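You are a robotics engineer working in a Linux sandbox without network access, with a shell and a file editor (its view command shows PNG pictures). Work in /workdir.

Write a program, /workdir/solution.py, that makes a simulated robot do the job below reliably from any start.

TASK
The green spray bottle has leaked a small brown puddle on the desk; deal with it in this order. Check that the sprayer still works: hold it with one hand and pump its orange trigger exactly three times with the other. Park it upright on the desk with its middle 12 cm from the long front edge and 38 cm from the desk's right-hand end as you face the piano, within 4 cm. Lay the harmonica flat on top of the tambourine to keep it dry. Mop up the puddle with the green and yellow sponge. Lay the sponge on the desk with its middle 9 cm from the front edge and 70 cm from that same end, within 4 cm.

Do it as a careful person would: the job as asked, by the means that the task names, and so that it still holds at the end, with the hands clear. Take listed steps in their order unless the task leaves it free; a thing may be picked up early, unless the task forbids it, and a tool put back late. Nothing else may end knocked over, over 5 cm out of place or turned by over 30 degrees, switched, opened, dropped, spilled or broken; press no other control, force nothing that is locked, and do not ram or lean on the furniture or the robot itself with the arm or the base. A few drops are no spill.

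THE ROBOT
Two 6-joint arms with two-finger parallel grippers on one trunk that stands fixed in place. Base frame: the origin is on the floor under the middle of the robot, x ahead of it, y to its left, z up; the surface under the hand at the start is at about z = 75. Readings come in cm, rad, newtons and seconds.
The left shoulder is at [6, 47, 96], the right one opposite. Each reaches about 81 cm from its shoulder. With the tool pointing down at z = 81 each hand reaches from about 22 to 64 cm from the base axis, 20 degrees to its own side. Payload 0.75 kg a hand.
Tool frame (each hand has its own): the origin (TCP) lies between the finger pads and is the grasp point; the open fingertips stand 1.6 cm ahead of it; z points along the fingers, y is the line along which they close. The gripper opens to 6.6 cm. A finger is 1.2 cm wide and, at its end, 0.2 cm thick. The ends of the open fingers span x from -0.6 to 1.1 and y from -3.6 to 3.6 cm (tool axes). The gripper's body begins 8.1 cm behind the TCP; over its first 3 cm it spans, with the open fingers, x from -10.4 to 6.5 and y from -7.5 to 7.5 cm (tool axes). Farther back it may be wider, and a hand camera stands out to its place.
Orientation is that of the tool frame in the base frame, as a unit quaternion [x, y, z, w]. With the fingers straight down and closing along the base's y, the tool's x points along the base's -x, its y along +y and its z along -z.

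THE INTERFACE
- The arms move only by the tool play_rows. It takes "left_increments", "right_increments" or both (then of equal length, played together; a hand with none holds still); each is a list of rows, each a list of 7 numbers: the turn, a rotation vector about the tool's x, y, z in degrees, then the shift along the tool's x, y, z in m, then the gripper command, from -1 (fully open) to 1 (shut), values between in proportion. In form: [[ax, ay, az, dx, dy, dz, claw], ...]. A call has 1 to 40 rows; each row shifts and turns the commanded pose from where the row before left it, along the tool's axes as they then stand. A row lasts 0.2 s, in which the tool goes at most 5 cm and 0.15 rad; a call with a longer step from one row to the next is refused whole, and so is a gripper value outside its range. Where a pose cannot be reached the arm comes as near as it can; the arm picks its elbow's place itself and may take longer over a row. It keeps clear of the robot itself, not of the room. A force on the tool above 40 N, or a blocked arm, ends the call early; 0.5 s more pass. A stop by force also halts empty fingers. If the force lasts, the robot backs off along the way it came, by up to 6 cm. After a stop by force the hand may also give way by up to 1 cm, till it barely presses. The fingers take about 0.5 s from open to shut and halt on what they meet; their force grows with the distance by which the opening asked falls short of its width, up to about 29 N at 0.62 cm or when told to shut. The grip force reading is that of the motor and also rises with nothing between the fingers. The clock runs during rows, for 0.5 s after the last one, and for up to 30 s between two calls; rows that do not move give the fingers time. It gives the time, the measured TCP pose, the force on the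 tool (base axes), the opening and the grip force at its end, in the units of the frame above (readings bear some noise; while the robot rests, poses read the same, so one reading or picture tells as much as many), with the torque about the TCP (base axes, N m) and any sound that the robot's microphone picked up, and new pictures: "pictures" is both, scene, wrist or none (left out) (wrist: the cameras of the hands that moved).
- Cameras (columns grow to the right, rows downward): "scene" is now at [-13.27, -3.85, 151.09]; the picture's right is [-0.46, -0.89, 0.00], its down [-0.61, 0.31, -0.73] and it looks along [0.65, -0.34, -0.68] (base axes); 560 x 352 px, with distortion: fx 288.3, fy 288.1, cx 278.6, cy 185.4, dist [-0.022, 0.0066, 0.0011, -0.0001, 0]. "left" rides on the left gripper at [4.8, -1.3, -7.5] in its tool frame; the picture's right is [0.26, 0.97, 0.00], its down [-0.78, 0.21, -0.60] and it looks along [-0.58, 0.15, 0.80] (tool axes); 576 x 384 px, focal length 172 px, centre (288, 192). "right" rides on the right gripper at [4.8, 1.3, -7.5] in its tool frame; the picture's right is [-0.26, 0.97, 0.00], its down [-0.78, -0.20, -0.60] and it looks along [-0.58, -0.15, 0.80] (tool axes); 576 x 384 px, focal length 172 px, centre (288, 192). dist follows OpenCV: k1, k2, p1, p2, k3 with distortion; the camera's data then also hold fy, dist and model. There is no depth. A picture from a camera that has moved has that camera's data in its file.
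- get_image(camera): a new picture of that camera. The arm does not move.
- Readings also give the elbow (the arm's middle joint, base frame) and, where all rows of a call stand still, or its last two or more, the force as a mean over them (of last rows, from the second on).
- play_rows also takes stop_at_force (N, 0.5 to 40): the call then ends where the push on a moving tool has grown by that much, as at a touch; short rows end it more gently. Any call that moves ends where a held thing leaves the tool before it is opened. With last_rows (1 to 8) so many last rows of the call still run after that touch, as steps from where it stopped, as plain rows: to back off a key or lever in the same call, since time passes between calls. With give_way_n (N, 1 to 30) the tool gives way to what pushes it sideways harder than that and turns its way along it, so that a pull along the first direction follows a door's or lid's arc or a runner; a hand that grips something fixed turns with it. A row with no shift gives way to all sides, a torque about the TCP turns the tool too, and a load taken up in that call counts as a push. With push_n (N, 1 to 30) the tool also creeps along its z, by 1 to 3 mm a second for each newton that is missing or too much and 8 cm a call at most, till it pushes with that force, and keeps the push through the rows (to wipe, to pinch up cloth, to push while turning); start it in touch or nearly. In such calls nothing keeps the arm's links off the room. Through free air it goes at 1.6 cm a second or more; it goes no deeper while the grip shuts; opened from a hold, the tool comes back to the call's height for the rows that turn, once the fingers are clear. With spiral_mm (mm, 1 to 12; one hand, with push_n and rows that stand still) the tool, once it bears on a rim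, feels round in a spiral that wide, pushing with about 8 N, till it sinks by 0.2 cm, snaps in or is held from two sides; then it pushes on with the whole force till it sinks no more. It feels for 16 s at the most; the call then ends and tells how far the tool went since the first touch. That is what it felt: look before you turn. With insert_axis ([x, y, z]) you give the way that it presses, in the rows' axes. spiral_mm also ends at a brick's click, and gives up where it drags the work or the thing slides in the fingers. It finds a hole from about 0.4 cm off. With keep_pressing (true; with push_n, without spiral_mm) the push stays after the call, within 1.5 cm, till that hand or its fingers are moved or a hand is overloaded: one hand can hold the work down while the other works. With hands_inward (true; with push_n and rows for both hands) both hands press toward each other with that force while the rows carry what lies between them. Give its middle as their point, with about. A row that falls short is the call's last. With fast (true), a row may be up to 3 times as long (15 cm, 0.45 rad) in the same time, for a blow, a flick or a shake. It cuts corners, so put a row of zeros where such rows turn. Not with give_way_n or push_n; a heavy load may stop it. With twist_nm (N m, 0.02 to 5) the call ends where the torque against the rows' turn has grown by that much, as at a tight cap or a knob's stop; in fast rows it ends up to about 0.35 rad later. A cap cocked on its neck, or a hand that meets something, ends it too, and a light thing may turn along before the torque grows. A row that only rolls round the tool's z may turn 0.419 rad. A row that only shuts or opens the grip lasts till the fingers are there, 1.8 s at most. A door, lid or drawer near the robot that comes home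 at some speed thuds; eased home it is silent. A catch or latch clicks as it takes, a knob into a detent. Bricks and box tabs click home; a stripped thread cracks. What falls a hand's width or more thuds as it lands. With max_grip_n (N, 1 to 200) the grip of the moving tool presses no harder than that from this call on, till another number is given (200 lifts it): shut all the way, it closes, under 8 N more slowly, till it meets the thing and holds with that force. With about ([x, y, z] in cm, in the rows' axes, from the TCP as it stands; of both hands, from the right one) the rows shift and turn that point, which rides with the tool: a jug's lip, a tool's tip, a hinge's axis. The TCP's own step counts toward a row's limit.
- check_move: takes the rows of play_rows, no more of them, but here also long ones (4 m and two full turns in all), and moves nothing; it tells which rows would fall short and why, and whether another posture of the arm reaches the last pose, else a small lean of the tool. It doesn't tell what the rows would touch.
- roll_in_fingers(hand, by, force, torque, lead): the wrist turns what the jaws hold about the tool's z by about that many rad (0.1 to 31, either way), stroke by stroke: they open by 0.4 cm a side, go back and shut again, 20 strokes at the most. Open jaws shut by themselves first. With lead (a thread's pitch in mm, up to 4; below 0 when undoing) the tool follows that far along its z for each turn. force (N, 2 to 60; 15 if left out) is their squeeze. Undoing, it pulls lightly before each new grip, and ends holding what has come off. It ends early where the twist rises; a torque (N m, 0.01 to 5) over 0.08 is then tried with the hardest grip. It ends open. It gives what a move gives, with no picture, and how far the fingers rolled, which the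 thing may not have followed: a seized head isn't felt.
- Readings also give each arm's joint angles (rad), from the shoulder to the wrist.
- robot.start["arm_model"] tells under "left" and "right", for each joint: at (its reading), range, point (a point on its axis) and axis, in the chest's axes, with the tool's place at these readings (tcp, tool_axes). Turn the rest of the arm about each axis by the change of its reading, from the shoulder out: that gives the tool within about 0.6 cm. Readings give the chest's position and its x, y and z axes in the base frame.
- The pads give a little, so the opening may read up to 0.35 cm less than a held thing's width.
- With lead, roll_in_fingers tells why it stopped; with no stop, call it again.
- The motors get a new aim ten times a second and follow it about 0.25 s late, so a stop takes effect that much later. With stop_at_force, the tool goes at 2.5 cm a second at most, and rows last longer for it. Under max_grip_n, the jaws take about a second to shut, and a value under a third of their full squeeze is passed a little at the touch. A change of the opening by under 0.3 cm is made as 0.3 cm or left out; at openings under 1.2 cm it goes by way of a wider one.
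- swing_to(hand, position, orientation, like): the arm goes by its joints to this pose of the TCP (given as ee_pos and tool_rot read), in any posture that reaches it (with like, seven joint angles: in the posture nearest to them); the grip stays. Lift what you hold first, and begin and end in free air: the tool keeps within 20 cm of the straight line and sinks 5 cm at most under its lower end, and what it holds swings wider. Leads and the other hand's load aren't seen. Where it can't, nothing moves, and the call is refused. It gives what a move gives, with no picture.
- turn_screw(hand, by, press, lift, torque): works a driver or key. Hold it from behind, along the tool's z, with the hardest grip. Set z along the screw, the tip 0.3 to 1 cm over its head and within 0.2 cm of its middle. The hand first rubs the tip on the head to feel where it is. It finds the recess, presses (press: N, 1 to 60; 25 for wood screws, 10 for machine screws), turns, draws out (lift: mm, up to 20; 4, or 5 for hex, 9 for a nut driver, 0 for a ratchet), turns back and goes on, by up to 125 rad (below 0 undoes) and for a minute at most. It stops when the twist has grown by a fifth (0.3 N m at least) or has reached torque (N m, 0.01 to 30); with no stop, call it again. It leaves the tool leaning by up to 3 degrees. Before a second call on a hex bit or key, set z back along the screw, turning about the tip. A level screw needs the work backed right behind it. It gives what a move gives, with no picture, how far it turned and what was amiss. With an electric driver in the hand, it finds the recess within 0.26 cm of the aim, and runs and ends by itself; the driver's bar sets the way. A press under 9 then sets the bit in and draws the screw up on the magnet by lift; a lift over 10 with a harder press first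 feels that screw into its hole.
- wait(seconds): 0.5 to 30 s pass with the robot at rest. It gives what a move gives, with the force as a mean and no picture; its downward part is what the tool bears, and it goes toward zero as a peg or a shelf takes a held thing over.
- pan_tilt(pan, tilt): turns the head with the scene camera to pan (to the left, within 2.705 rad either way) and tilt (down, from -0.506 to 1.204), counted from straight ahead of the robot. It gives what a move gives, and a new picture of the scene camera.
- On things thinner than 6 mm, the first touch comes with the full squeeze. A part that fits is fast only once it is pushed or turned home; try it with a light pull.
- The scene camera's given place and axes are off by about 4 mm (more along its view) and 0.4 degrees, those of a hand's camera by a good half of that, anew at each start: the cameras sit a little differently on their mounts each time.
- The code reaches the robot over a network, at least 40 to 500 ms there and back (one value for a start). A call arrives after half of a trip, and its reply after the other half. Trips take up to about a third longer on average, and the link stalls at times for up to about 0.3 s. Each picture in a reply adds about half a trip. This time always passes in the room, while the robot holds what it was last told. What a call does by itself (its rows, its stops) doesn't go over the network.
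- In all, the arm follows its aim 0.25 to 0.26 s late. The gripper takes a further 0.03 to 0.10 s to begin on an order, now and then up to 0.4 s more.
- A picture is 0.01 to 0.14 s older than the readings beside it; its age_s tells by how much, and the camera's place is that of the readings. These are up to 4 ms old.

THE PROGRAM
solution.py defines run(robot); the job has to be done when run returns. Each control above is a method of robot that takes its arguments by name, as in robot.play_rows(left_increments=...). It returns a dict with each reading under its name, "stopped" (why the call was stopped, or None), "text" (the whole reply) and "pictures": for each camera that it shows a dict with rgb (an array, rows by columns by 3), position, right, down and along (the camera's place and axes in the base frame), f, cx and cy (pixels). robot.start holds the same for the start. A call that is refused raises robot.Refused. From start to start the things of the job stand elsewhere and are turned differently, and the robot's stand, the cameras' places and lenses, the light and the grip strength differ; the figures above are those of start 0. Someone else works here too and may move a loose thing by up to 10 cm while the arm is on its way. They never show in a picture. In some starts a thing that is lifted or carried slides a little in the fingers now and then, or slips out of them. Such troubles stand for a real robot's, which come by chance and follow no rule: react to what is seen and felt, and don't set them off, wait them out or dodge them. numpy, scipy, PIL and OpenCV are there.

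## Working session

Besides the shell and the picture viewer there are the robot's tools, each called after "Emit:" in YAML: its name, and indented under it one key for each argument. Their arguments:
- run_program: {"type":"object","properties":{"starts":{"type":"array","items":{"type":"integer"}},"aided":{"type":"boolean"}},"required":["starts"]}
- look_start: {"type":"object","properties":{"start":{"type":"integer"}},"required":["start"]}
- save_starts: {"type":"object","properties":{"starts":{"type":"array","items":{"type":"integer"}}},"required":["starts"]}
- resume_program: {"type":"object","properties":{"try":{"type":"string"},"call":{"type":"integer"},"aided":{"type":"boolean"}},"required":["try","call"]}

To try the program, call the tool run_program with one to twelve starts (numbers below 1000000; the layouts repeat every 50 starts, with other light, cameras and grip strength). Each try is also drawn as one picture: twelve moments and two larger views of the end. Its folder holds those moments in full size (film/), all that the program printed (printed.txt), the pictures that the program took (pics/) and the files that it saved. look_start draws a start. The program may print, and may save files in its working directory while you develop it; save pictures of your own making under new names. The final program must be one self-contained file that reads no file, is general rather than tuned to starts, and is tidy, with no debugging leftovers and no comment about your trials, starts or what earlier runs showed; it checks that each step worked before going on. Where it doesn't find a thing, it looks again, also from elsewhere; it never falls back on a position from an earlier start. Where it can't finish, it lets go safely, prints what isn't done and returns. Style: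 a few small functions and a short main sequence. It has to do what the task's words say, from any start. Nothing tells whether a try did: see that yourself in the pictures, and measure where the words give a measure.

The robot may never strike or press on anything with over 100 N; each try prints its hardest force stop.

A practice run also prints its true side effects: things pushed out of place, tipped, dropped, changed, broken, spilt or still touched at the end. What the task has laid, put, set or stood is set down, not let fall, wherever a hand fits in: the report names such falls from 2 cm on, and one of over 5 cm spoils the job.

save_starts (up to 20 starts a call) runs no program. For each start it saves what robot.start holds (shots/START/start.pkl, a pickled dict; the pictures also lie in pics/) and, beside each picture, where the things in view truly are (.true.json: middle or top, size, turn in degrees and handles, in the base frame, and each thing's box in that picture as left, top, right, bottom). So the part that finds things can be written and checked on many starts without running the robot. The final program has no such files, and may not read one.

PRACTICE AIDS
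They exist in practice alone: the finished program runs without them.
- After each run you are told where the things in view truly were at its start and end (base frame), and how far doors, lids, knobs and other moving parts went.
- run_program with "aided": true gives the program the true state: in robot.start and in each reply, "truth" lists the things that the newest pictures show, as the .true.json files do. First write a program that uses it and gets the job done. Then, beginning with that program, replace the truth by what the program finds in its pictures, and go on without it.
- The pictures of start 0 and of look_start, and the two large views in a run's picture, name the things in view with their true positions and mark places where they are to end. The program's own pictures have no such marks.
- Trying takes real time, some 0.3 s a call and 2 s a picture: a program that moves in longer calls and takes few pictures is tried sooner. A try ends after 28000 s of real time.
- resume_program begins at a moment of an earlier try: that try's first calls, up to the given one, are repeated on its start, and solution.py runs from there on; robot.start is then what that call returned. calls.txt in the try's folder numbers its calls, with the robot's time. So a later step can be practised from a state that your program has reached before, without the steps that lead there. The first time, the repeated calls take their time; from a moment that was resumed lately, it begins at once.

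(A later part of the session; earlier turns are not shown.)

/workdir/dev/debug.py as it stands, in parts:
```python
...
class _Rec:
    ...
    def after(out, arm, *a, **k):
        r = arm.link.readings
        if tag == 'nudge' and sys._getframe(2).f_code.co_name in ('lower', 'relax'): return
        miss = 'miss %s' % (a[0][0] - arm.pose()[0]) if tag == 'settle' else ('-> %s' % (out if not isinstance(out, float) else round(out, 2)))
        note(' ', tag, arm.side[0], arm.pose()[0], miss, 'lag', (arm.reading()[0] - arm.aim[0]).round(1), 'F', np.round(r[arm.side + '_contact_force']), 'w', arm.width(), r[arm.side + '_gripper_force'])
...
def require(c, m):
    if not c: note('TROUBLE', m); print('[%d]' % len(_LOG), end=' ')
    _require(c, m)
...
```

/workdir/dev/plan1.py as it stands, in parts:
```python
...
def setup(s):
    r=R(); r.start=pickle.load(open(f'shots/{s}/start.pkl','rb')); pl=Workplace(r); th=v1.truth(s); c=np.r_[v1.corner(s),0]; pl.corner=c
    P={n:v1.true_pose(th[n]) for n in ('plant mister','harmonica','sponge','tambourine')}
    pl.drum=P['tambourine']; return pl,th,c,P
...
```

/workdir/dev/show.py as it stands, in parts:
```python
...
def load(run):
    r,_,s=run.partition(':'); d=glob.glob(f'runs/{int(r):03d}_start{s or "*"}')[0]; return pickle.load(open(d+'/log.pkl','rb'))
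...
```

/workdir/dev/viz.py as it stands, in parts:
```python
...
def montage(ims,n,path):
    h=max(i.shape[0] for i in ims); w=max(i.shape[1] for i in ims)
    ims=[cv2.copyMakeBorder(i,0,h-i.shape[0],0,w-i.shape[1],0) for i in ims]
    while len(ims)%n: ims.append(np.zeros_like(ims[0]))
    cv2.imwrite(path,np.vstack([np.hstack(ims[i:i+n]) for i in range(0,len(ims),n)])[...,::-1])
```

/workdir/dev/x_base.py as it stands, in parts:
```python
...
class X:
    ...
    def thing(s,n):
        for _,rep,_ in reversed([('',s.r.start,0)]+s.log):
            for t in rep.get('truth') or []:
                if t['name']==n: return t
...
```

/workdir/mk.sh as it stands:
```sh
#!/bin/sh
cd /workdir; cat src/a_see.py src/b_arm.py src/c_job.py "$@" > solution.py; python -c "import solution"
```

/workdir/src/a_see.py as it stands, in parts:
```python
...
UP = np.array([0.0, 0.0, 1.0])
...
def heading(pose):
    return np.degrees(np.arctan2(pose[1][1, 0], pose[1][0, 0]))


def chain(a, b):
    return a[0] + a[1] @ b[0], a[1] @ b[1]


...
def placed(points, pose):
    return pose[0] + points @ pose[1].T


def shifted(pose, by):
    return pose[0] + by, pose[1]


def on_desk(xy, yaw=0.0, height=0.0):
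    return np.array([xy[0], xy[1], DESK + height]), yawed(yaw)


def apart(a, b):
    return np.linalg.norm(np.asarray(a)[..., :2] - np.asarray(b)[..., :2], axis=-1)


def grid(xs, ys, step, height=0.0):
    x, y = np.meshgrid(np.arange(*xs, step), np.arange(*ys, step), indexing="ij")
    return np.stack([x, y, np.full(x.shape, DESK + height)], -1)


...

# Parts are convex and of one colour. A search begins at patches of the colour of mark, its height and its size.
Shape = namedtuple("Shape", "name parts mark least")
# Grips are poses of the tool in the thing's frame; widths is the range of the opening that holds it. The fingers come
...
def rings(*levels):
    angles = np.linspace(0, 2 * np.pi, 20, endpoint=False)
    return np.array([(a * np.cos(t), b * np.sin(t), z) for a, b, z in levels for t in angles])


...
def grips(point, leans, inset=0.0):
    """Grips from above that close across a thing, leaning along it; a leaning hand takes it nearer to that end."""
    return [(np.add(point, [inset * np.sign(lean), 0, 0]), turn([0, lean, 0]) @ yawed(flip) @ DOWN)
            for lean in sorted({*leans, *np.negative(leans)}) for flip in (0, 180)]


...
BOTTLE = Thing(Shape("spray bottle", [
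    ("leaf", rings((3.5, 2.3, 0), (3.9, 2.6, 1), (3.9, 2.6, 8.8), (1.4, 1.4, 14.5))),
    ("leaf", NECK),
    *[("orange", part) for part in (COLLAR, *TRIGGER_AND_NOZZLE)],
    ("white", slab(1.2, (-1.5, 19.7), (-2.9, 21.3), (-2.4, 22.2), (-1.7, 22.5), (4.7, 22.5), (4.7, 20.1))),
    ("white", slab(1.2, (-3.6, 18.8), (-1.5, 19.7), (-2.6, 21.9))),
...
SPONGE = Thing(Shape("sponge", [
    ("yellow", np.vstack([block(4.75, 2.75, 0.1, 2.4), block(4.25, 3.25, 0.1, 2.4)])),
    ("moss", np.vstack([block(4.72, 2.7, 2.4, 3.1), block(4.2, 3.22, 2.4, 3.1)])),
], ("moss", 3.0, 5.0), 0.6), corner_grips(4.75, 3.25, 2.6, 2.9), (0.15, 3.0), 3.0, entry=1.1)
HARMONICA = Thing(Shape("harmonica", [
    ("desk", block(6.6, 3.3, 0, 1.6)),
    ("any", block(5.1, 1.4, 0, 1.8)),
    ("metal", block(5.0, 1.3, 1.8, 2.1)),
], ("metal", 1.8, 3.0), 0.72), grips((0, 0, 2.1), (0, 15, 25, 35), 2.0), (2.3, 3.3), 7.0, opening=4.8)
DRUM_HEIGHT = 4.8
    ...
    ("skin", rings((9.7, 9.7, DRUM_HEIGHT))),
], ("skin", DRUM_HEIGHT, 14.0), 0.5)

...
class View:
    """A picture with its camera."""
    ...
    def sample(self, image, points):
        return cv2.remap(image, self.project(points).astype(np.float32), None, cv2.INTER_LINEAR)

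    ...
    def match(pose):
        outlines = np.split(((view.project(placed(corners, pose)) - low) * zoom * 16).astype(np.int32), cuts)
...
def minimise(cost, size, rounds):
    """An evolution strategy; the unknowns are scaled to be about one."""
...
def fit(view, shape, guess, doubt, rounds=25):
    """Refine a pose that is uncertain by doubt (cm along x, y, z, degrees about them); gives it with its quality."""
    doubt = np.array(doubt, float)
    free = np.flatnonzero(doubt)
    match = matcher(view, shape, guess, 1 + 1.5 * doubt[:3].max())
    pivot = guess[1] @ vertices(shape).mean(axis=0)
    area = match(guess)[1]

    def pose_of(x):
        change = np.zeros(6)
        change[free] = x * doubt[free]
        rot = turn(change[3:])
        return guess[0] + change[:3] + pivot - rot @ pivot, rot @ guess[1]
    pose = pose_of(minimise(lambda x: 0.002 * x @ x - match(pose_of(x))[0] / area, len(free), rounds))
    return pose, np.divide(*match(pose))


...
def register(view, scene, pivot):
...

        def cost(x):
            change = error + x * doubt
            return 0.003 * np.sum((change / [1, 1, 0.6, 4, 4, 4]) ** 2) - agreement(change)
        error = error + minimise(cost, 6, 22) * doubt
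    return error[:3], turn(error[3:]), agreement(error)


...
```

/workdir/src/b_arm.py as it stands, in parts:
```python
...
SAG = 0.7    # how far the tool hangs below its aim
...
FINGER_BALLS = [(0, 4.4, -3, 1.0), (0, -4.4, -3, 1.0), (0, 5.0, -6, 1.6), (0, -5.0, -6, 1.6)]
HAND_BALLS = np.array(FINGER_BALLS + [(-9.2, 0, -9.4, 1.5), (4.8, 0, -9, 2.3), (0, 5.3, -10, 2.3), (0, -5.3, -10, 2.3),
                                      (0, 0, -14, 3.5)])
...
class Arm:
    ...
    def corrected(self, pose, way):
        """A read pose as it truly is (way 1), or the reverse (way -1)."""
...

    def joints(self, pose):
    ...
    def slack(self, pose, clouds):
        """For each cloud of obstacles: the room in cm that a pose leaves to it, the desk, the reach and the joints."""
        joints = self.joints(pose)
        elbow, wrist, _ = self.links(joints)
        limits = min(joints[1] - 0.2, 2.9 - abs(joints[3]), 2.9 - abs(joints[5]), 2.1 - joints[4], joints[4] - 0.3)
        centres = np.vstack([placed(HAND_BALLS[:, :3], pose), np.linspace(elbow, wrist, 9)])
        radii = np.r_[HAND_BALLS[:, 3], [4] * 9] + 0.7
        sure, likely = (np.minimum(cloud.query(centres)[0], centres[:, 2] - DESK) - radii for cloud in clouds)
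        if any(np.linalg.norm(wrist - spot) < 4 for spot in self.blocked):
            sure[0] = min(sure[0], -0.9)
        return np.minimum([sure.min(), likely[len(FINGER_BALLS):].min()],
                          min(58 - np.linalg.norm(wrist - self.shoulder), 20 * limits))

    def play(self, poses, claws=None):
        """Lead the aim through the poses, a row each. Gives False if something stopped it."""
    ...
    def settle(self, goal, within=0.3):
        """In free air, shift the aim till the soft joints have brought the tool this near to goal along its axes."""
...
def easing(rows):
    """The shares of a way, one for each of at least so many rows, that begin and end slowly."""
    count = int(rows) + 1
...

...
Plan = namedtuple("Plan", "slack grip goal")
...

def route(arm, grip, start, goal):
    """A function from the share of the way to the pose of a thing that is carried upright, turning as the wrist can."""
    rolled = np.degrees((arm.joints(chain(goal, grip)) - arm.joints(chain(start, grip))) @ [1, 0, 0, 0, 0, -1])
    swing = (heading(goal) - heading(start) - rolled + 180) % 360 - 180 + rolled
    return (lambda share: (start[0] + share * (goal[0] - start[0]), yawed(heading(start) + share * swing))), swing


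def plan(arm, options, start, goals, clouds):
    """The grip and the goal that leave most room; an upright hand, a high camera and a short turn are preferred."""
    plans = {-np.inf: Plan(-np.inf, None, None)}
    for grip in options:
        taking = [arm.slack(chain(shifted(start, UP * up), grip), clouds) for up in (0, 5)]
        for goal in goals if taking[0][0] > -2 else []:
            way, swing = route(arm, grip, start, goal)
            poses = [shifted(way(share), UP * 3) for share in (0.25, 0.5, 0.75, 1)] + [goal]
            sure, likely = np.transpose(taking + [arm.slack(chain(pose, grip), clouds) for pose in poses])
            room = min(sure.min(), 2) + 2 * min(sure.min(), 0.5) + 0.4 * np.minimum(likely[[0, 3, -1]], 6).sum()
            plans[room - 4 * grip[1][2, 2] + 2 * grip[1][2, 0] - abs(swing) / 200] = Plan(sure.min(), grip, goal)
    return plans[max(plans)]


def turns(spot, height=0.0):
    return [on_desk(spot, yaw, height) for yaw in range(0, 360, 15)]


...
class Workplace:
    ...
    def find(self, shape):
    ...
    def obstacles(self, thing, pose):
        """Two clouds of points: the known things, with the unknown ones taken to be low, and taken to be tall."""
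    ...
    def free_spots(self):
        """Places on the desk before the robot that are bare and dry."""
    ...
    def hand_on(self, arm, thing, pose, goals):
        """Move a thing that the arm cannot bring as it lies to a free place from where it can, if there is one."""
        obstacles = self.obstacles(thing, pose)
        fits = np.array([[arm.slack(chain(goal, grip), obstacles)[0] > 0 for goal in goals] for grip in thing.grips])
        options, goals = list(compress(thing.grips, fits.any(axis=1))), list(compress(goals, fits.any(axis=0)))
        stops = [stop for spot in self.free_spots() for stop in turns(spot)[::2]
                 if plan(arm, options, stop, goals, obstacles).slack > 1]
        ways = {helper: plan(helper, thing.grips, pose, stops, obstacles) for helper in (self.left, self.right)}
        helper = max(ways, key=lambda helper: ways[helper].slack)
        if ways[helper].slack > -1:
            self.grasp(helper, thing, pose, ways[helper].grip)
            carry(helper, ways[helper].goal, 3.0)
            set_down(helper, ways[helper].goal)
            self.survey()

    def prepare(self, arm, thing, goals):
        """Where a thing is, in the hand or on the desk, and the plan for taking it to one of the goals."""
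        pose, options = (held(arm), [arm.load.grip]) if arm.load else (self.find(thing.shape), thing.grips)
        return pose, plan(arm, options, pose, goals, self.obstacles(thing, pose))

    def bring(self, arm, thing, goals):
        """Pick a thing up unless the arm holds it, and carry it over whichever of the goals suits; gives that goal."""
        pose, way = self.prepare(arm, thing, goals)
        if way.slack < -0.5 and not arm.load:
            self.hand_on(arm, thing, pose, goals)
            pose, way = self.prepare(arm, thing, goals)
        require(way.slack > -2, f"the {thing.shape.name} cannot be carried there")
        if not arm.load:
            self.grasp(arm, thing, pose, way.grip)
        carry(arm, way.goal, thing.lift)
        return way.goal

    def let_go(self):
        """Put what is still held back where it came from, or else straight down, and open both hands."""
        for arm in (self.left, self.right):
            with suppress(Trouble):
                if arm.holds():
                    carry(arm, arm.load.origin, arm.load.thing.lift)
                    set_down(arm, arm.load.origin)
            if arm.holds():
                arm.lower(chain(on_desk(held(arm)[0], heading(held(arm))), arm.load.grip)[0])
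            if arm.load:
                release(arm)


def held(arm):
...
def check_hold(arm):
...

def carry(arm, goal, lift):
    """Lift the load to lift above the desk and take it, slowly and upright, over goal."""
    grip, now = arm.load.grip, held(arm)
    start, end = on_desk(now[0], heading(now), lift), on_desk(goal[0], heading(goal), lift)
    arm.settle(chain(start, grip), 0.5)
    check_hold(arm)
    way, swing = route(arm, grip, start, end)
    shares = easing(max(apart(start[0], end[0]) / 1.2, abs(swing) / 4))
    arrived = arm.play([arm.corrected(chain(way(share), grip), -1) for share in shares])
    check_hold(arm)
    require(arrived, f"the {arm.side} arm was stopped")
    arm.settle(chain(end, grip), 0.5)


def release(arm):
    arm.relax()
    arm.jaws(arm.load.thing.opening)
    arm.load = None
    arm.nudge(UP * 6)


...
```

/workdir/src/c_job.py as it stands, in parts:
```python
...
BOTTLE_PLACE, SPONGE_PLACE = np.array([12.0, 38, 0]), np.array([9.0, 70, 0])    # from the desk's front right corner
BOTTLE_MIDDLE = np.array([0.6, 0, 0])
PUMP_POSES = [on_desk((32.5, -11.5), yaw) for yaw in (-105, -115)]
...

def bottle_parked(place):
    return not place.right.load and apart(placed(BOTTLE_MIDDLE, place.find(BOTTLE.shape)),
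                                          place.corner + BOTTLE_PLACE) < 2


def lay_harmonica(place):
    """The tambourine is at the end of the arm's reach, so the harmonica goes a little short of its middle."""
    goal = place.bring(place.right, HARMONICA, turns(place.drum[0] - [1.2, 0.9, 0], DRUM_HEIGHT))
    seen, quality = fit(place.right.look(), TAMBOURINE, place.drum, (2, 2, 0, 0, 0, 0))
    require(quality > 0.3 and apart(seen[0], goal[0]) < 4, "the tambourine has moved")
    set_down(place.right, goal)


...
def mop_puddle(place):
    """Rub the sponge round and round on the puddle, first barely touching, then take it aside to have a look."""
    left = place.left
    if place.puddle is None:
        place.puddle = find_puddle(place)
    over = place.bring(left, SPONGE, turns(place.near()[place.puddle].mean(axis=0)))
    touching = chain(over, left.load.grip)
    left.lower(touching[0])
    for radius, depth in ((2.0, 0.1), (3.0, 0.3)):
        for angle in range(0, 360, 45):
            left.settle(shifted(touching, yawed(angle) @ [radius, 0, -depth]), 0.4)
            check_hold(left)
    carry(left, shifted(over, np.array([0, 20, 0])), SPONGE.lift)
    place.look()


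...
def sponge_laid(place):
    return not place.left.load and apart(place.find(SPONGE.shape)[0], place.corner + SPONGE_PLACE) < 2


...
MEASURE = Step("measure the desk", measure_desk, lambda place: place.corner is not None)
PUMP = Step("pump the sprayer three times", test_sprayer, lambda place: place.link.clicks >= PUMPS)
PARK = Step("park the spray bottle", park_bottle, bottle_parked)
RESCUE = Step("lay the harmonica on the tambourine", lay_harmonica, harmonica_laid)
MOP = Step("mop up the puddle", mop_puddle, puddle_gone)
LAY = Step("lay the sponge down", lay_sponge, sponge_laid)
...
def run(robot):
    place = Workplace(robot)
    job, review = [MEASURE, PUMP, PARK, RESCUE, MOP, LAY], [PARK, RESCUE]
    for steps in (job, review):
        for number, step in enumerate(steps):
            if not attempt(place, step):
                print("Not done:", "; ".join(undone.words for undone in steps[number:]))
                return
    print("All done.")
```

View /workdir/tmp/a.png

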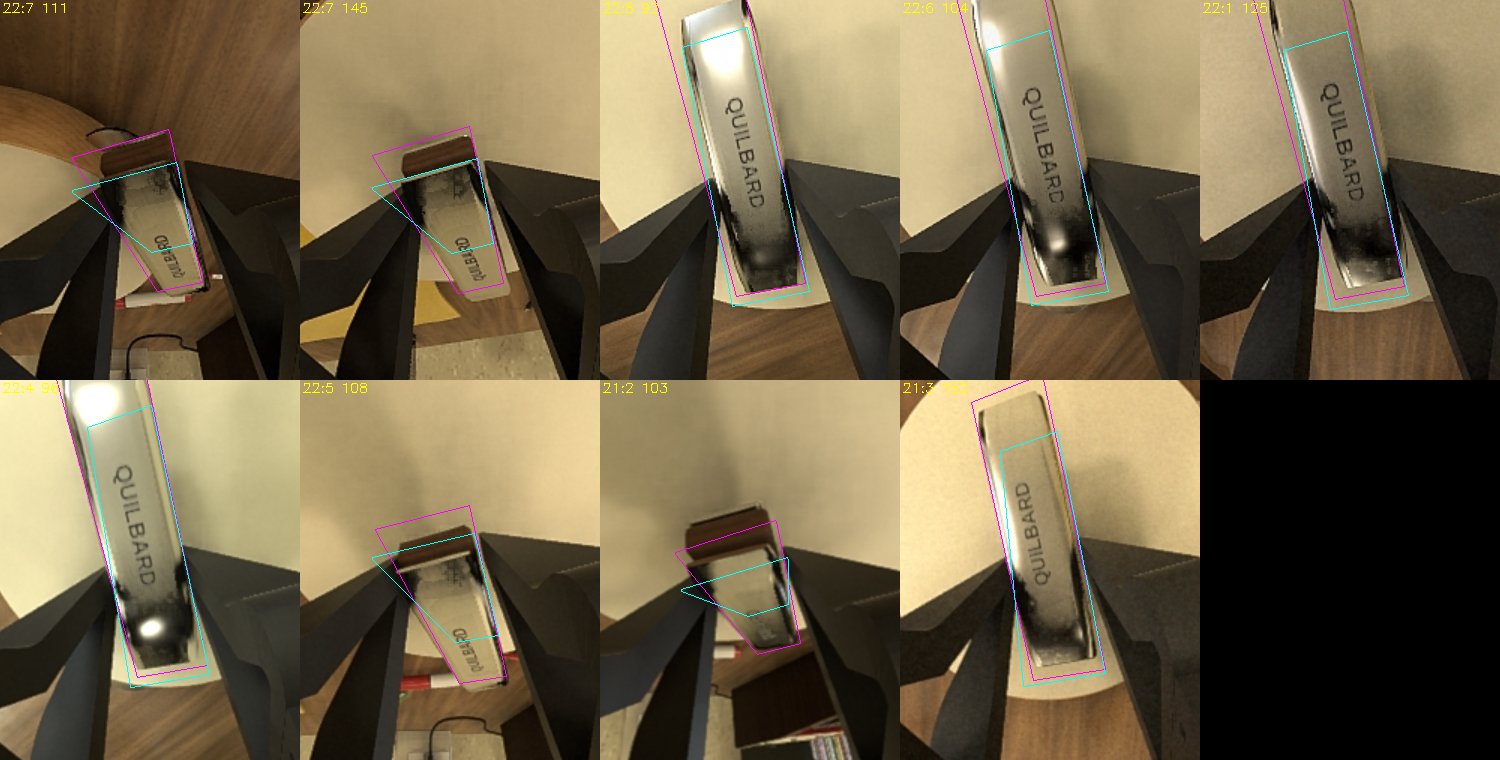

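```bash
cd /workdir && cat > dev/q3.py <<'E'
import sys; sys.path[:0]=['dev','src']
import numpy as np, cv2, a_see as S
from scipy.spatial.transform import Rotation as R
from show import load
np.set_printoptions(precision=1,suppress=True,linewidth=200)
st,log,fits=load('22:7')
for f in fits:
    if f[0]+1 in (87,92,111):
        v=S.View(log[f[0]][2]['pictures']['right'],f[4]); v.origin,v.axes=f[2],f[3]
        for g in ((54,-13.6),(62,-21.5)):
            p,q=S.fit(v,S.TAMBOURINE,S.on_desk(g),(1,1,0,0,0,0)); print(f[0]+1,p[0],round(q,2))
for k in range(104,113):
    n,kw,r=log[k-1]; print(k,n,r['clock'],r.get('right_ee_pos'),r.get('right_joint angles'),len(kw.get('right_increments',[])),r.get('right_contact_force'))
print(log[107][2]['text'][:600])
E
python dev/q3.py; grep -n -i "mov\|someone" runs/022_start7/calls.txt | head; sed -n 106,112p runs/022_start7/calls.txt | cut -c1-200
```

```text
87 [ 54.4 -13.2  75. ] 0.91
87 [ 62.  -21.5  75. ] 0.0
92 [ 54.6 -13.1  75. ] 0.91
92 [ 62.  -21.5  75. ] 0.0
111 [ 58.2 -19.6  75. ] 0.34
111 [ 59.1 -20.9  75. ] 0.39
104 play_rows 207.9 [41.99, -2.4, 76.98] [0.833, 0.827, 0.0, 1.312, 0.26, 0.719, -0.845] 1 [-0.9, -0.5, 11.8]
105 play_rows 210.3 [41.86, -2.27, 76.95] [0.834, 0.827, 0.0, 1.312, 0.269, 0.719, -0.848] 7 [-8.9, -8.5, 10.1]
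106 play_rows 212.5 [41.19, -3.19, 79.93] [0.84, 0.794, 0.0, 1.243, 0.194, 0.925, -0.761] 8 [-0.3, -1.1, -9.4]
107 play_rows 213.7 [41.83, -1.96, 83.57] [0.84, 0.752, 0.0, 1.201, 0.211, 0.956, -0.771] 3 [-0.4, -0.3, -9.7]
108 play_rows 217.7 [51.43, -15.24, 82.06] [0.618, 0.682, 0.0, 1.386, -0.03, 0.796, 0.162] 16 [-4.0, 0.0, -6.6]
109 play_rows 218.6 [51.91, -15.17, 82.81] [0.613, 0.675, 0.0, 1.372, -0.028, 0.799, 0.168] 2 [-1.1, 0.3, -10.5]
110 play_rows 219.4 [52.07, -15.09, 84.02] [0.613, 0.649, 0.0, 1.382, -0.028, 0.792, 0.175] 1 [19.0, 13.8, -5.2]
106 212.5 s play_rows
107 213.7 s play_rows
108 217.7 s play_rows
109 218.6 s play_rows
110 219.4 s play_rows
111 219.5 s get_image
112 223.6 s play_rowsTraceback (most recent call last):
  File "/workdir/dev/q3.py", line 13, in <module>
    n,kw,r=log[k-1]; print(k,n,r['clock'],r.get('right_ee_pos'),r.get('right_joint angles'),len(kw.get('right_increments',[])),r.get('right_contact_force'))
                               ~^^^^^^^^^
KeyError: 'clock'
```

```bash
cd /workdir && python - <<'E'
p='src/a_see.py'; s=open(p).read()
s=s.replace('''# Parts are convex and of one colour. A search begins at patches of the colour of mark, its height and its size.
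Shape = namedtuple("Shape", "name parts mark least")''','''# Parts are convex and of one colour; the first part of a framed shape is what lies round it. A search begins at
# patches of the colour, height and size of mark. It has found the shape if it matches with a quality above least.
Shape = namedtuple("Shape", "name parts mark least framed", defaults=[False])''')
s=s.replace('("metal", 1.8, 3.0), 0.72), grips((0, 0, 2.1), (0, 15, 25, 35), 2.0), (2.3, 3.3), 7.0,','("metal", 1.8, 3.0), 0.72, True), grips((0, 0, 2.1), (0, 15, 25, 35), 2.0), (2.3, 3.3), 10.0,')
s=s.replace('14.0), 0.5)','14.0), 0.5, True)')
s=s.replace("(0.15, 3.0), 3.0, entry","(0.15, 3.0), 4.0, entry")
s=s.replace('''    pose = pose_of(minimise(lambda x: 0.002 * x @ x - match(pose_of(x))[0] / area, len(free), rounds))
''','''
    def cost(x):
        score, covered = match(pose_of(x))
        return 0.002 * x @ x - score / (covered if shape.framed else area)
    pose = pose_of(minimise(cost, len(free), rounds))
''')
open(p,'w').write(s)
p='src/b_arm.py'; s=open(p).read()
s=s.replace('''        return np.minimum([sure.min(), likely[len(FINGER_BALLS):].min()],
                          min(58 - np.linalg.norm(wrist - self.shoulder), 20 * limits))
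''','''        return min(*sure, 58 - np.linalg.norm(wrist - self.shoulder), 20 * limits), min(likely[len(FINGER_BALLS):])
''')
s=s.replace('''"""For each cloud of obstacles: the room in cm that a pose leaves to it, the desk, the reach and the joints."""''',
 '''"""The room in cm that a pose leaves to the sure obstacles and the arm's limits, and to the likely obstacles."""''')
s=s.replace("0.4 * np.minimum(likely[[0, 3, -1]], 6).sum()","np.minimum(likely[[0, 3, -1]], 8) @ [0.4, 0.2, 0.5]")
s=s.replace("ways[helper].goal, 3.0)","ways[helper].goal, 4.0)")
s=s.replace("arm.corrected(chain(way(share), grip), -1) for share in shares]","arm.corrected(chain(shifted(way(share), UP * SAG), grip), -1) for share in shares]")
open(p,'w').write(s)
E
./mk.sh dev/debug.py
cat > dev/plan2.py <<'E'
"""The harmonica plan on real head pictures, with the true room to the jug's handle."""
import sys,pickle; sys.path[:0]=['dev','src','.']
from plan1 import *
from show import load
for run in sys.argv[1:]:
    st,log,fits=load(run); s=int(run.split(':')[1])%50
    pl,th,c,P=setup(s); seen=set()
    for i,f in enumerate(fits):
        if f[1]=='tambourine' and 'scene' in log[f[0]][2]['pictures']: pl.drum=f[5][0]
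        if f[1]=='spray bottle' and 'scene' in log[f[0]][2]['pictures']: pl.bottle=f[5][0]
        if f[1]=='harmonica' and 'scene' in log[f[0]][2]['pictures'] and tuple(f[5][0][0].round(-1)) not in seen:
            pl.scene=View(log[f[0]][2]['pictures']['scene']); pose=f[5][0]; ob=pl.obstacles(HARMONICA,pose); seen.add(tuple(pose[0].round(-1)))
            w=plan(pl.right,HARMONICA.grips,pose,turns(pl.drum[0]-[1.2,.9,0],DRUM_HEIGHT),ob)
            if w.grip is None: print(run,'none'); continue
            jug=placed(np.vstack([rings(*[(6,6,z) for z in range(0,15,2)])-[2.6,0,0],[(x,0,z) for x in (4,6,8.6) for z in range(2,15,2)]]),on_desk(c+[35,28,0],110))
            t=cKDTree(jug); tool=chain(w.goal,w.grip)
            print(run,pose[0][:2],'slack %.1f lean %.0f cam %.1f goal %4.0f jug %.1f'%(w.slack,np.degrees(np.arccos(-w.grip[1][2,2])),w.grip[1][2,0],heading(w.goal),(t.query(placed(HAND_BALLS[:,:3],tool))[0]-HAND_BALLS[:,3]).min()),'likely %.1f %.1f'%(pl.right.slack(chain(pose,w.grip),ob)[1],pl.right.slack(tool,ob)[1]))
E
export OMP_NUM_THREADS=1; python dev/plan2.py 21:2 21:3 22:1 22:4 22:5 22:6 22:7 22:8 &
cat > dev/h4.py <<'E'
import sys; sys.path[:0]=['dev','src']
import numpy as np, a_see as S
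from show import load
np.set_printoptions(precision=2,suppress=True)
for run in sys.argv[1:]:
    st,log,fits=load(run); out=[]
    for f in fits:
        if f[1]!='harmonica': continue
        cam=log[f[0]][1].get('camera')
        if cam is None: last=f[5][0]; n=0; out.append('|'); continue
        v=S.View(log[f[0]][2]['pictures'][cam],f[4]); v.origin,v.axes=f[2],f[3]; d=(1,.4,.2)[min(n,2)]; n+=1
        last,q=S.fit(v,S.HARMONICA.shape,last,(d,d,0,0,0,6*d)); out.append('%s>%s %.2f'%(f[5][0][0][:2],last[0][:2],q))
    print(run,*out)
E
python dev/h4.py 21:2 22:5 22:7 22:8 > tmp/p1.txt; wait; cat tmp/p1.txt
```

```text
21:2 [41.  5.] slack 0.7 lean 15 cam -0.3 goal -135 jug 5.0 likely 1.1 5.7
21:3 none
21:3 [40. -9.] slack 0.7 lean 35 cam 0.6 goal   15 jug 7.3 likely 2.3 0.7
22:1 [47. -2.] slack -1.2 lean 15 cam 0.3 goal -135 jug 5.7 likely -0.3 2.8
22:1 [32. -7.] slack 1.1 lean 25 cam 0.4 goal   15 jug 5.4 likely 4.5 2.2
22:4 [42.  4.] slack 1.2 lean 25 cam 0.4 goal   60 jug 2.3 likely 1.2 2.9
22:5 [42. -0.] slack 1.9 lean 15 cam -0.3 goal -150 jug 5.7 likely 3.1 6.0
22:6 [48. -0.] slack 0.9 lean 25 cam 0.4 goal -135 jug 5.0 likely 0.9 3.8
22:7 [41.  0.] slack 2.0 lean 15 cam -0.3 goal   30 jug 5.8 likely 3.0 5.8
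22:8 [42.  5.] slack 0.6 lean 25 cam 0.4 goal   90 jug 2.2 likely 0.6 0.8
21:2 | [41.44  4.86]>[41.43  5.45] 0.91 [41.48  4.84]>[41.44  5.24] 0.92 [41.5   4.39]>[41.44  4.94] 0.91
22:5 | [42.32 -0.05]>[42.32  0.12] 0.93 [42.27 -0.62]>[42.31  0.37] 0.86 [42.22 -1.  ]>[42.25  0.4 ] 0.84
22:7 | [41.1  -0.01]>[41.13  0.57] 0.90 [41.16 -0.32]>[41.16  0.7 ] 0.86 [41.1  -0.74]>[41.13  0.76] 0.84 | [41.28 -0.01]>[41.28  0.71] 0.90 [41.32 -0.25]>[41.3   0.83] 0.86 [41.3  -0.53]>[41.28  0.96] 0.86
22:8 | [42.22  5.39]>[42.21  4.97] 0.87 [42.13  5.4 ]>[42.06  4.91] 0.81 [42.23  5.43]>[42.12  4.92] 0.80
```

```bash
cd /workdir && cat > dev/plan3.py <<'E'
import sys,pickle; sys.path[:0]=['dev','src','.']
from plan1 import *
from show import load
np.set_printoptions(precision=1)
st,log,fits=load('22:8'); pl,th,c,P=setup(8)
for f in fits:
    if f[0]==71:
        if f[1]=='tambourine': pl.drum=f[5][0]
        if f[1]=='spray bottle': pl.bottle=f[5][0]
        if f[1]=='harmonica': pose=f[5][0]
pl.scene=View(log[71][2]['pictures']['scene']); ob=pl.obstacles(HARMONICA,pose); arm=pl.right
for grip in HARMONICA.grips:
    t=arm.slack(chain(pose,grip),ob)
    if t[0]<-1: continue
    print('grip',grip[0],grip[1][:,2],grip[1][2,0].round(1),np.array(t))
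    for goal in turns(pl.drum[0]-[1.2,.9,0],DRUM_HEIGHT):
        g=arm.slack(chain(goal,grip),ob)
        if g[0]>0:
            way,swing=route(arm,grip,on_desk(pose[0],heading(pose),10),on_desk(goal[0],heading(goal),10))
            print('   %4.0f'%heading(goal),np.array(g),np.array([arm.slack(chain(way(s),grip),ob)[0] for s in (0,.25,.5,.75,1)]))
E
python dev/plan3.py
```

```text
grip [-2.   0.   2.1] [ 0.6  0.  -0.8] -0.6 [-0.7 -0.7]
      0 [2.1 2.1] [4.5 5.2 3.3 5.1 5.6]
     15 [1.4 1.4] [4.5 5.2 3.5 3.6 4.9]
     30 [1.  1.7] [4.5 5.3 4.4 3.1 3.4]
     45 [0.9 3.2] [4.5 5.5 5.3 4.3 3.3]
     60 [2.9 2.9] [4.5 5.5 5.9 6.7 5.9]
     75 [2.9 2.2] [4.5 5.5 6.3 6.8 6.9]
     90 [2.9 0.1] [4.5 5.  5.1 4.8 4. ]
    105 [ 1.2 -0.5] [4.5 4.4 3.6 2.4 0.7]
    -30 [0.9 1.7] [4.5 4.2 5.1 5.7 0.5]
    -15 [2.7 2.7] [4.5 4.7 3.9 5.9 3.8]
grip [-2.   0.   2.1] [ 0.6  0.  -0.8] 0.6 [-0.7 -0.7]
      0 [2.1 2.1] [ 4.5 -3.1 -3.3 -2.6  5.6]
     15 [1.4 1.4] [ 4.5 -3.1 -3.2 -2.6  4.9]
     30 [1.  1.7] [ 4.5 -3.1 -3.  -2.6  2.3]
     45 [0.9 2.2] [4.5 5.5 5.3 4.3 1.2]
     60 [0.9 0.4] [4.5 5.5 5.9 6.7 5.3]
     75 [0.6 0. ] [4.5 5.5 6.3 6.1 5.1]
     90 [1.8 0.1] [4.5 5.  5.1 4.8 4. ]
    105 [ 1.2 -0.5] [4.5 4.4 3.6 2.4 0.7]
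    -30 [0.9 1.7] [ 4.5 -3.  -3.3 -2.6  0.5]
    -15 [2.7 2.7] [ 4.5 -3.  -3.3 -2.6  3.8]
grip [-2.   0.   2.1] [ 0.4  0.  -0.9] -0.4 [0.6 0.6]
      0 [3.1 3.3] [2.  4.9 6.2 6.  4.3]
     15 [3.1 3.2] [2.  4.6 6.2 6.6 5.9]
     30 [3.1 3.8] [2.  4.3 5.9 6.7 6.8]
     45 [3.1 4.6] [2.  4.  5.4 6.4 6.8]
     60 [3.1 3.7] [2.  3.6 4.8 5.6 6. ]
     75 [3.1 2. ] [2.  3.2 4.  4.4 4.5]
     90 [3.  0.8] [2.  2.7 3.  2.9 2.4]
    105 [0.5 0.9] [ 2.   2.2  1.9  1.1 -0.1]
    -30 [0.2 2. ] [ 2.   5.2  5.7  3.6 -0.4]
    -15 [2.8 3.1] [2.  5.1 6.  5.  2.2]
grip [-2.   0.   2.1] [ 0.4  0.  -0.9] 0.4 [0.6 0.6]
      0 [3.1 3.3] [ 2.  -2.6 -2.6 -2.6  4.3]
     15 [3.1 3.2] [ 2.  -2.6 -2.6 -2.6  5.9]
     30 [0.2 3.3] [ 2.  -2.6 -2.6 -2.6 -0.2]
     60 [2.9 1. ] [2.  3.6 4.8 5.6 6. ]
     75 [2.6 0.6] [2.  3.2 4.  4.4 4.5]
     90 [3.  0.8] [2.  2.7 3.  2.9 2.4]
    105 [0.5 0.9] [ 2.   2.2  1.9  1.1 -0.1]
    -30 [0.2 2. ] [ 2.  -2.6 -2.6 -2.6 -0.4]
    -15 [2.8 3.1] [ 2.  -2.6 -2.6 -2.6  2.2]
grip [-2.   0.   2.1] [ 0.3  0.  -1. ] -0.3 [0.3 0.3]
      0 [2.5 3.8] [-0.7  1.6  2.8  2.8  1.8]
     15 [3.3 4.3] [-0.7  1.4  2.7  3.2  2.8]
     30 [3.3 4.7] [-0.7  1.2  2.6  3.3  3.4]
     45 [3.3 5.1] [-0.7  1.   2.3  3.1  3.4]
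     60 [3.3 3.4] [-0.7  0.8  1.9  2.6  2.9]
     75 [2.6 2.3] [-0.7  0.5  1.3  1.8  1.9]
     90 [1.2 2.1] [-0.7  0.2  0.7  0.8  0.5]
    -15 [1.1 3.1] [-0.7  1.7  2.7  2.1  0.4]
grip [-2.   0.   2.1] [ 0.3  0.  -1. ] 0.3 [0.3 0.3]
      0 [2.5 3.8] [-0.7 -2.6 -2.6 -2.6  1.8]
     15 [3.3 4.3] [-0.7 -2.6 -2.6 -2.6  2.8]
     60 [3.3 1.9] [-0.7  0.8  1.9  2.6  2.9]
     75 [2.6 1.4] [-0.7  0.5  1.3  1.8  1.9]
     90 [1.2 2.1] [-0.7  0.2  0.7  0.8  0.5]
    -15 [1.1 3.1] [-0.7 -2.6 -2.6 -2.6  0.4]
```

```bash
cd /workdir && python - <<'E'
p='src/b_arm.py'; s=open(p).read()
old=s[s.index("def route("):s.index("def turns(")]
s=s.replace(old,'''def route(arm, grip, start, goal, lift):
    """A function from the share of the way to the pose of a thing that is carried upright, turning as the wrist can."""
    rolled = np.degrees((arm.joints(chain(goal, grip)) - arm.joints(chain(start, grip))) @ [1, 0, 0, 0, 0, -1])
    swing = (heading(goal) - heading(start) - rolled + 180) % 360 - 180 + rolled
    return (lambda share: on_desk(start[0] + share * (goal[0] - start[0]), heading(start) + share * swing, lift)), swing


def plan(arm, thing, start, goals, clouds):
    """The grip and the goal that leave most room; an upright hand, a high camera and a short turn are preferred."""
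    plans = {-np.inf: Plan(-np.inf, None, None)}
    for grip in thing.grips:
        taking = arm.slack(chain(start, grip), clouds)
        for goal in goals if taking[0] > -2 else []:
            way, swing = route(arm, grip, start, goal, thing.lift)
            poses = [way(share) for share in (0, 0.25, 0.5, 0.75, 1)] + [goal]
            sure, likely = np.transpose([taking] + [arm.slack(chain(pose, grip), clouds) for pose in poses])
            room = np.interp([sure.min(), likely[0], likely[1:-1].min(), likely[-1]], [-9, 0.5, 3, 8], [-9, 0.5, 2, 3])
            merit = room @ [2, 0.8, 0.4, 0.8] - 4 * grip[1][2, 2] + 1.5 * grip[1][2, 0] - abs(swing) / 200
            plans[merit - 4 * (sure.min() < -0.5)] = Plan(sure.min(), grip, goal)
    return plans[max(plans)]


''')
s=s.replace('''        options, goals = list(compress(thing.grips, fits.any(axis=1))), list(compress(goals, fits.any(axis=0)))
        stops = [stop for spot in self.free_spots() for stop in turns(spot)[::2]
                 if plan(arm, options, stop, goals, obstacles).slack > 1]
        ways = {helper: plan(helper, thing.grips, pose, stops, obstacles) for helper in (self.left, self.right)}''','''        fitting = thing._replace(grips=list(compress(thing.grips, fits.any(axis=1))))
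        stops = [stop for spot in self.free_spots() for stop in turns(spot)[::2]
                 if plan(arm, fitting, stop, list(compress(goals, fits.any(axis=0))), obstacles).slack > 1]
        ways = {helper: plan(helper, thing, pose, stops, obstacles) for helper in (self.left, self.right)}''')
s=s.replace("carry(helper, ways[helper].goal, 4.0)","carry(helper, ways[helper].goal)")
s=s.replace("return pose, plan(arm, options, pose, goals, self.obstacles(thing, pose))","return pose, plan(arm, thing._replace(grips=options), pose, goals, self.obstacles(thing, pose))")
s=s.replace("carry(arm, way.goal, thing.lift)","carry(arm, way.goal)")
s=s.replace("carry(arm, arm.load.origin, arm.load.thing.lift)","carry(arm, arm.load.origin)")
old=s[s.index("def carry("):s.index("def release(")]
s=s.replace(old,'''def carry(arm, goal):
    """Lift the load and take it, slowly and upright, over goal."""
    grip = arm.load.grip
    way, swing = route(arm, grip, held(arm), goal, arm.load.thing.lift)
    arm.settle(chain(way(0), grip), 0.5)
    check_hold(arm)
    shares = easing(max(apart(way(0)[0], goal[0]) / 1.2, abs(swing) / 4))
    arrived = arm.play([arm.corrected(chain(shifted(way(share), UP * SAG), grip), -1) for share in shares])
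    check_hold(arm)
    require(arrived, f"the {arm.side} arm was stopped")
    arm.settle(chain(way(1), grip), 0.5)


''')
open(p,'w').write(s)
p='src/c_job.py'; s=open(p).read()
s=s.replace("np.array([0, 20, 0])), SPONGE.lift)","np.array([0, 20, 0])))")
open(p,'w').write(s)
E
sed -i 's/plan(pl.right,HARMONICA.grips,/plan(pl.right,HARMONICA,/' dev/plan2.py
./mk.sh dev/debug.py; export OMP_NUM_THREADS=1; python dev/plan2.py 21:2 21:3 22:1 22:4 22:5 22:6 22:7 22:8 &  python dev/plan1.py h 0 0 30 > tmp/p1.txt; wait; grep -e FAIL -e '->' -e 'last -' tmp/p1.txt;  python dev/plan1.py s 0 0 30 > tmp/p2.txt & python dev/plan1.py b 0 0 30 > tmp/p3.txt; wait; for i in 2 3; do grep -e FAIL -e '->' -e 'last -' -e 'last 0' tmp/p$i.txt;  grep -o "lean *[0-9]*" tmp/p$i.txt | sort | uniq -c; done
```

```text
21:2 [41.  5.] slack 1.0 lean 25 cam -0.4 goal -135 jug 3.4 likely 1.0 4.8
21:3 none
21:3 [40. -9.] slack 0.5 lean 35 cam 0.6 goal   15 jug 7.3 likely 2.3 0.7
22:1 [47. -2.] slack -1.2 lean 15 cam 0.3 goal -135 jug 5.7 likely -0.3 2.8
22:1 [32. -7.] slack 0.5 lean 25 cam 0.4 goal   15 jug 5.4 likely 4.5 2.2
22:4 [42.  4.] slack 1.2 lean 25 cam 0.4 goal   60 jug 2.3 likely 1.2 2.9
22:5 [42. -0.] slack 1.9 lean 15 cam -0.3 goal -150 jug 5.7 likely 3.1 6.0
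22:6 [48. -0.] slack 0.9 lean 25 cam 0.4 goal -135 jug 5.0 likely 0.9 3.8
22:7 [41.  0.] slack 2.0 lean 15 cam -0.3 goal   30 jug 5.8 likely 3.0 5.8
22:8 [42.  5.] slack 0.6 lean 25 cam -0.4 goal   45 jug 4.9 likely 0.6 4.6
 1 [47. -2.]   96 drum [60. -9.] ok   first -1.1 last 1.9 l lean 25 -> [36. -7.] 120 r lean 25 8s
 3 [48. 10.]  -98 drum [62. -6.] ok   first -inf last 2.3 l lean 15 -> [36. -7.] -30 r lean 35 6s
 9 [47.  5.]  -90 drum [60. -9.] ok   first -inf last 2.0 l lean 15 -> [36. -7.] -60 r lean 25 12s
12 [48.  5.]   94 drum [ 60. -14.] ok   first -1.1 last 1.7 l lean 15 -> [33. -9.] 90 r lean 15 27s
14 [42.  0.]  -90 drum [56. -9.] ok   first -0.1 last -0.1 r lean 15 0s
15 [47.  5.]  -90 drum [61. -6.] ok   first -inf last 1.1 l lean 15 -> [33. 14.] -150 r lean 35 9s
25 [ 45. -12.]   67 drum [ 60. -14.] ok   first -0.8 last 1.7 r lean  0 -> [33. -9.] 60 r lean 15 15s
 6 [43. 21.] -149 drum [ 60. -14.] ok   first 3.3 last 3.3 l lean  0 2s | ok   first -0.7 last -0.7  0s
12 [44. 17.]  172 drum [ 60. -14.] ok   first 3.8 last 3.8 l lean 15 1s | ok   first 0.4 last 0.4  0s
     12 lean  0
     17 lean 15
      1 lean 30
     15 lean  0
      3 lean 15
     11 lean 30
      1 lean 45
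```

```bash
cd /workdir && python - <<'E'
p='src/a_see.py'; s=open(p).read()
s=s.replace("(2.3, 3.3), 10.0,","(2.3, 3.3), 9.0,")
open(p,'w').write(s)
p='src/c_job.py'; s=open(p).read()
s=s.replace("BOTTLE_MIDDLE = np.array([0.6, 0, 0])","BOTTLE_MIDDLE = np.array([1.15, 0, 0])")
old=s[s.index("def bottle_parked"):s.index("def lay_harmonica")]
s=s.replace(old,'''def bottle_parked(place, within=2.4):
    return not place.right.load and apart(placed(BOTTLE_MIDDLE, place.find(BOTTLE.shape)),
                                          place.corner + BOTTLE_PLACE) < within


''')
s=s.replace("place.corner + SPONGE_PLACE) < 2\n","place.corner + SPONGE_PLACE) < 2.4\n")
s=s.replace('''    job, review = [MEASURE, PUMP, PARK, RESCUE, MOP, LAY], [PARK, RESCUE]
''','''    job = [MEASURE, PUMP, PARK, RESCUE, MOP, LAY]
    review = [PARK._replace(done=lambda place: bottle_parked(place, within=3.2)), RESCUE]
''')
open(p,'w').write(s)
E
./mk.sh dev/debug.py
cat > dev/sum.py <<'E'
"""One line for each try: puddle rest and clicks, and a sheet of the puddle's place before and after."""
import sys,glob,pickle; sys.path[:0]=['dev','src']
import numpy as np, cv2, a_see as S
from viz import montage
ims=[]
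for d in sorted(sum((glob.glob('runs/%03d_start*'%int(r)) for r in sys.argv[1:]),[]),key=lambda d:(d[:8],int(d.split('start')[1]))):
    st,log,fits=pickle.load(open(d+'/log.pkl','rb'))
    sc=[l[2]['pictures']['scene'] for l in log if 'scene' in (l[2].get('pictures') or {})]
    g=S.grid((20,68),(-34,22),0.25)[::-1,::-1]; v=S.View(sc[-1]); im=np.clip(v.sample(v.rgb,g)*1.3,0,255).astype(np.uint8)
    cv2.putText(im,d[5:].replace('_start',':')+' c%d'%sum(str(l[2].get('heard')).count('click') for l in log),(2,12),0,.45,(255,255,0)); ims.append(im)
montage(ims,6,'tmp/a.png')
E
```

```text
(no output)
```

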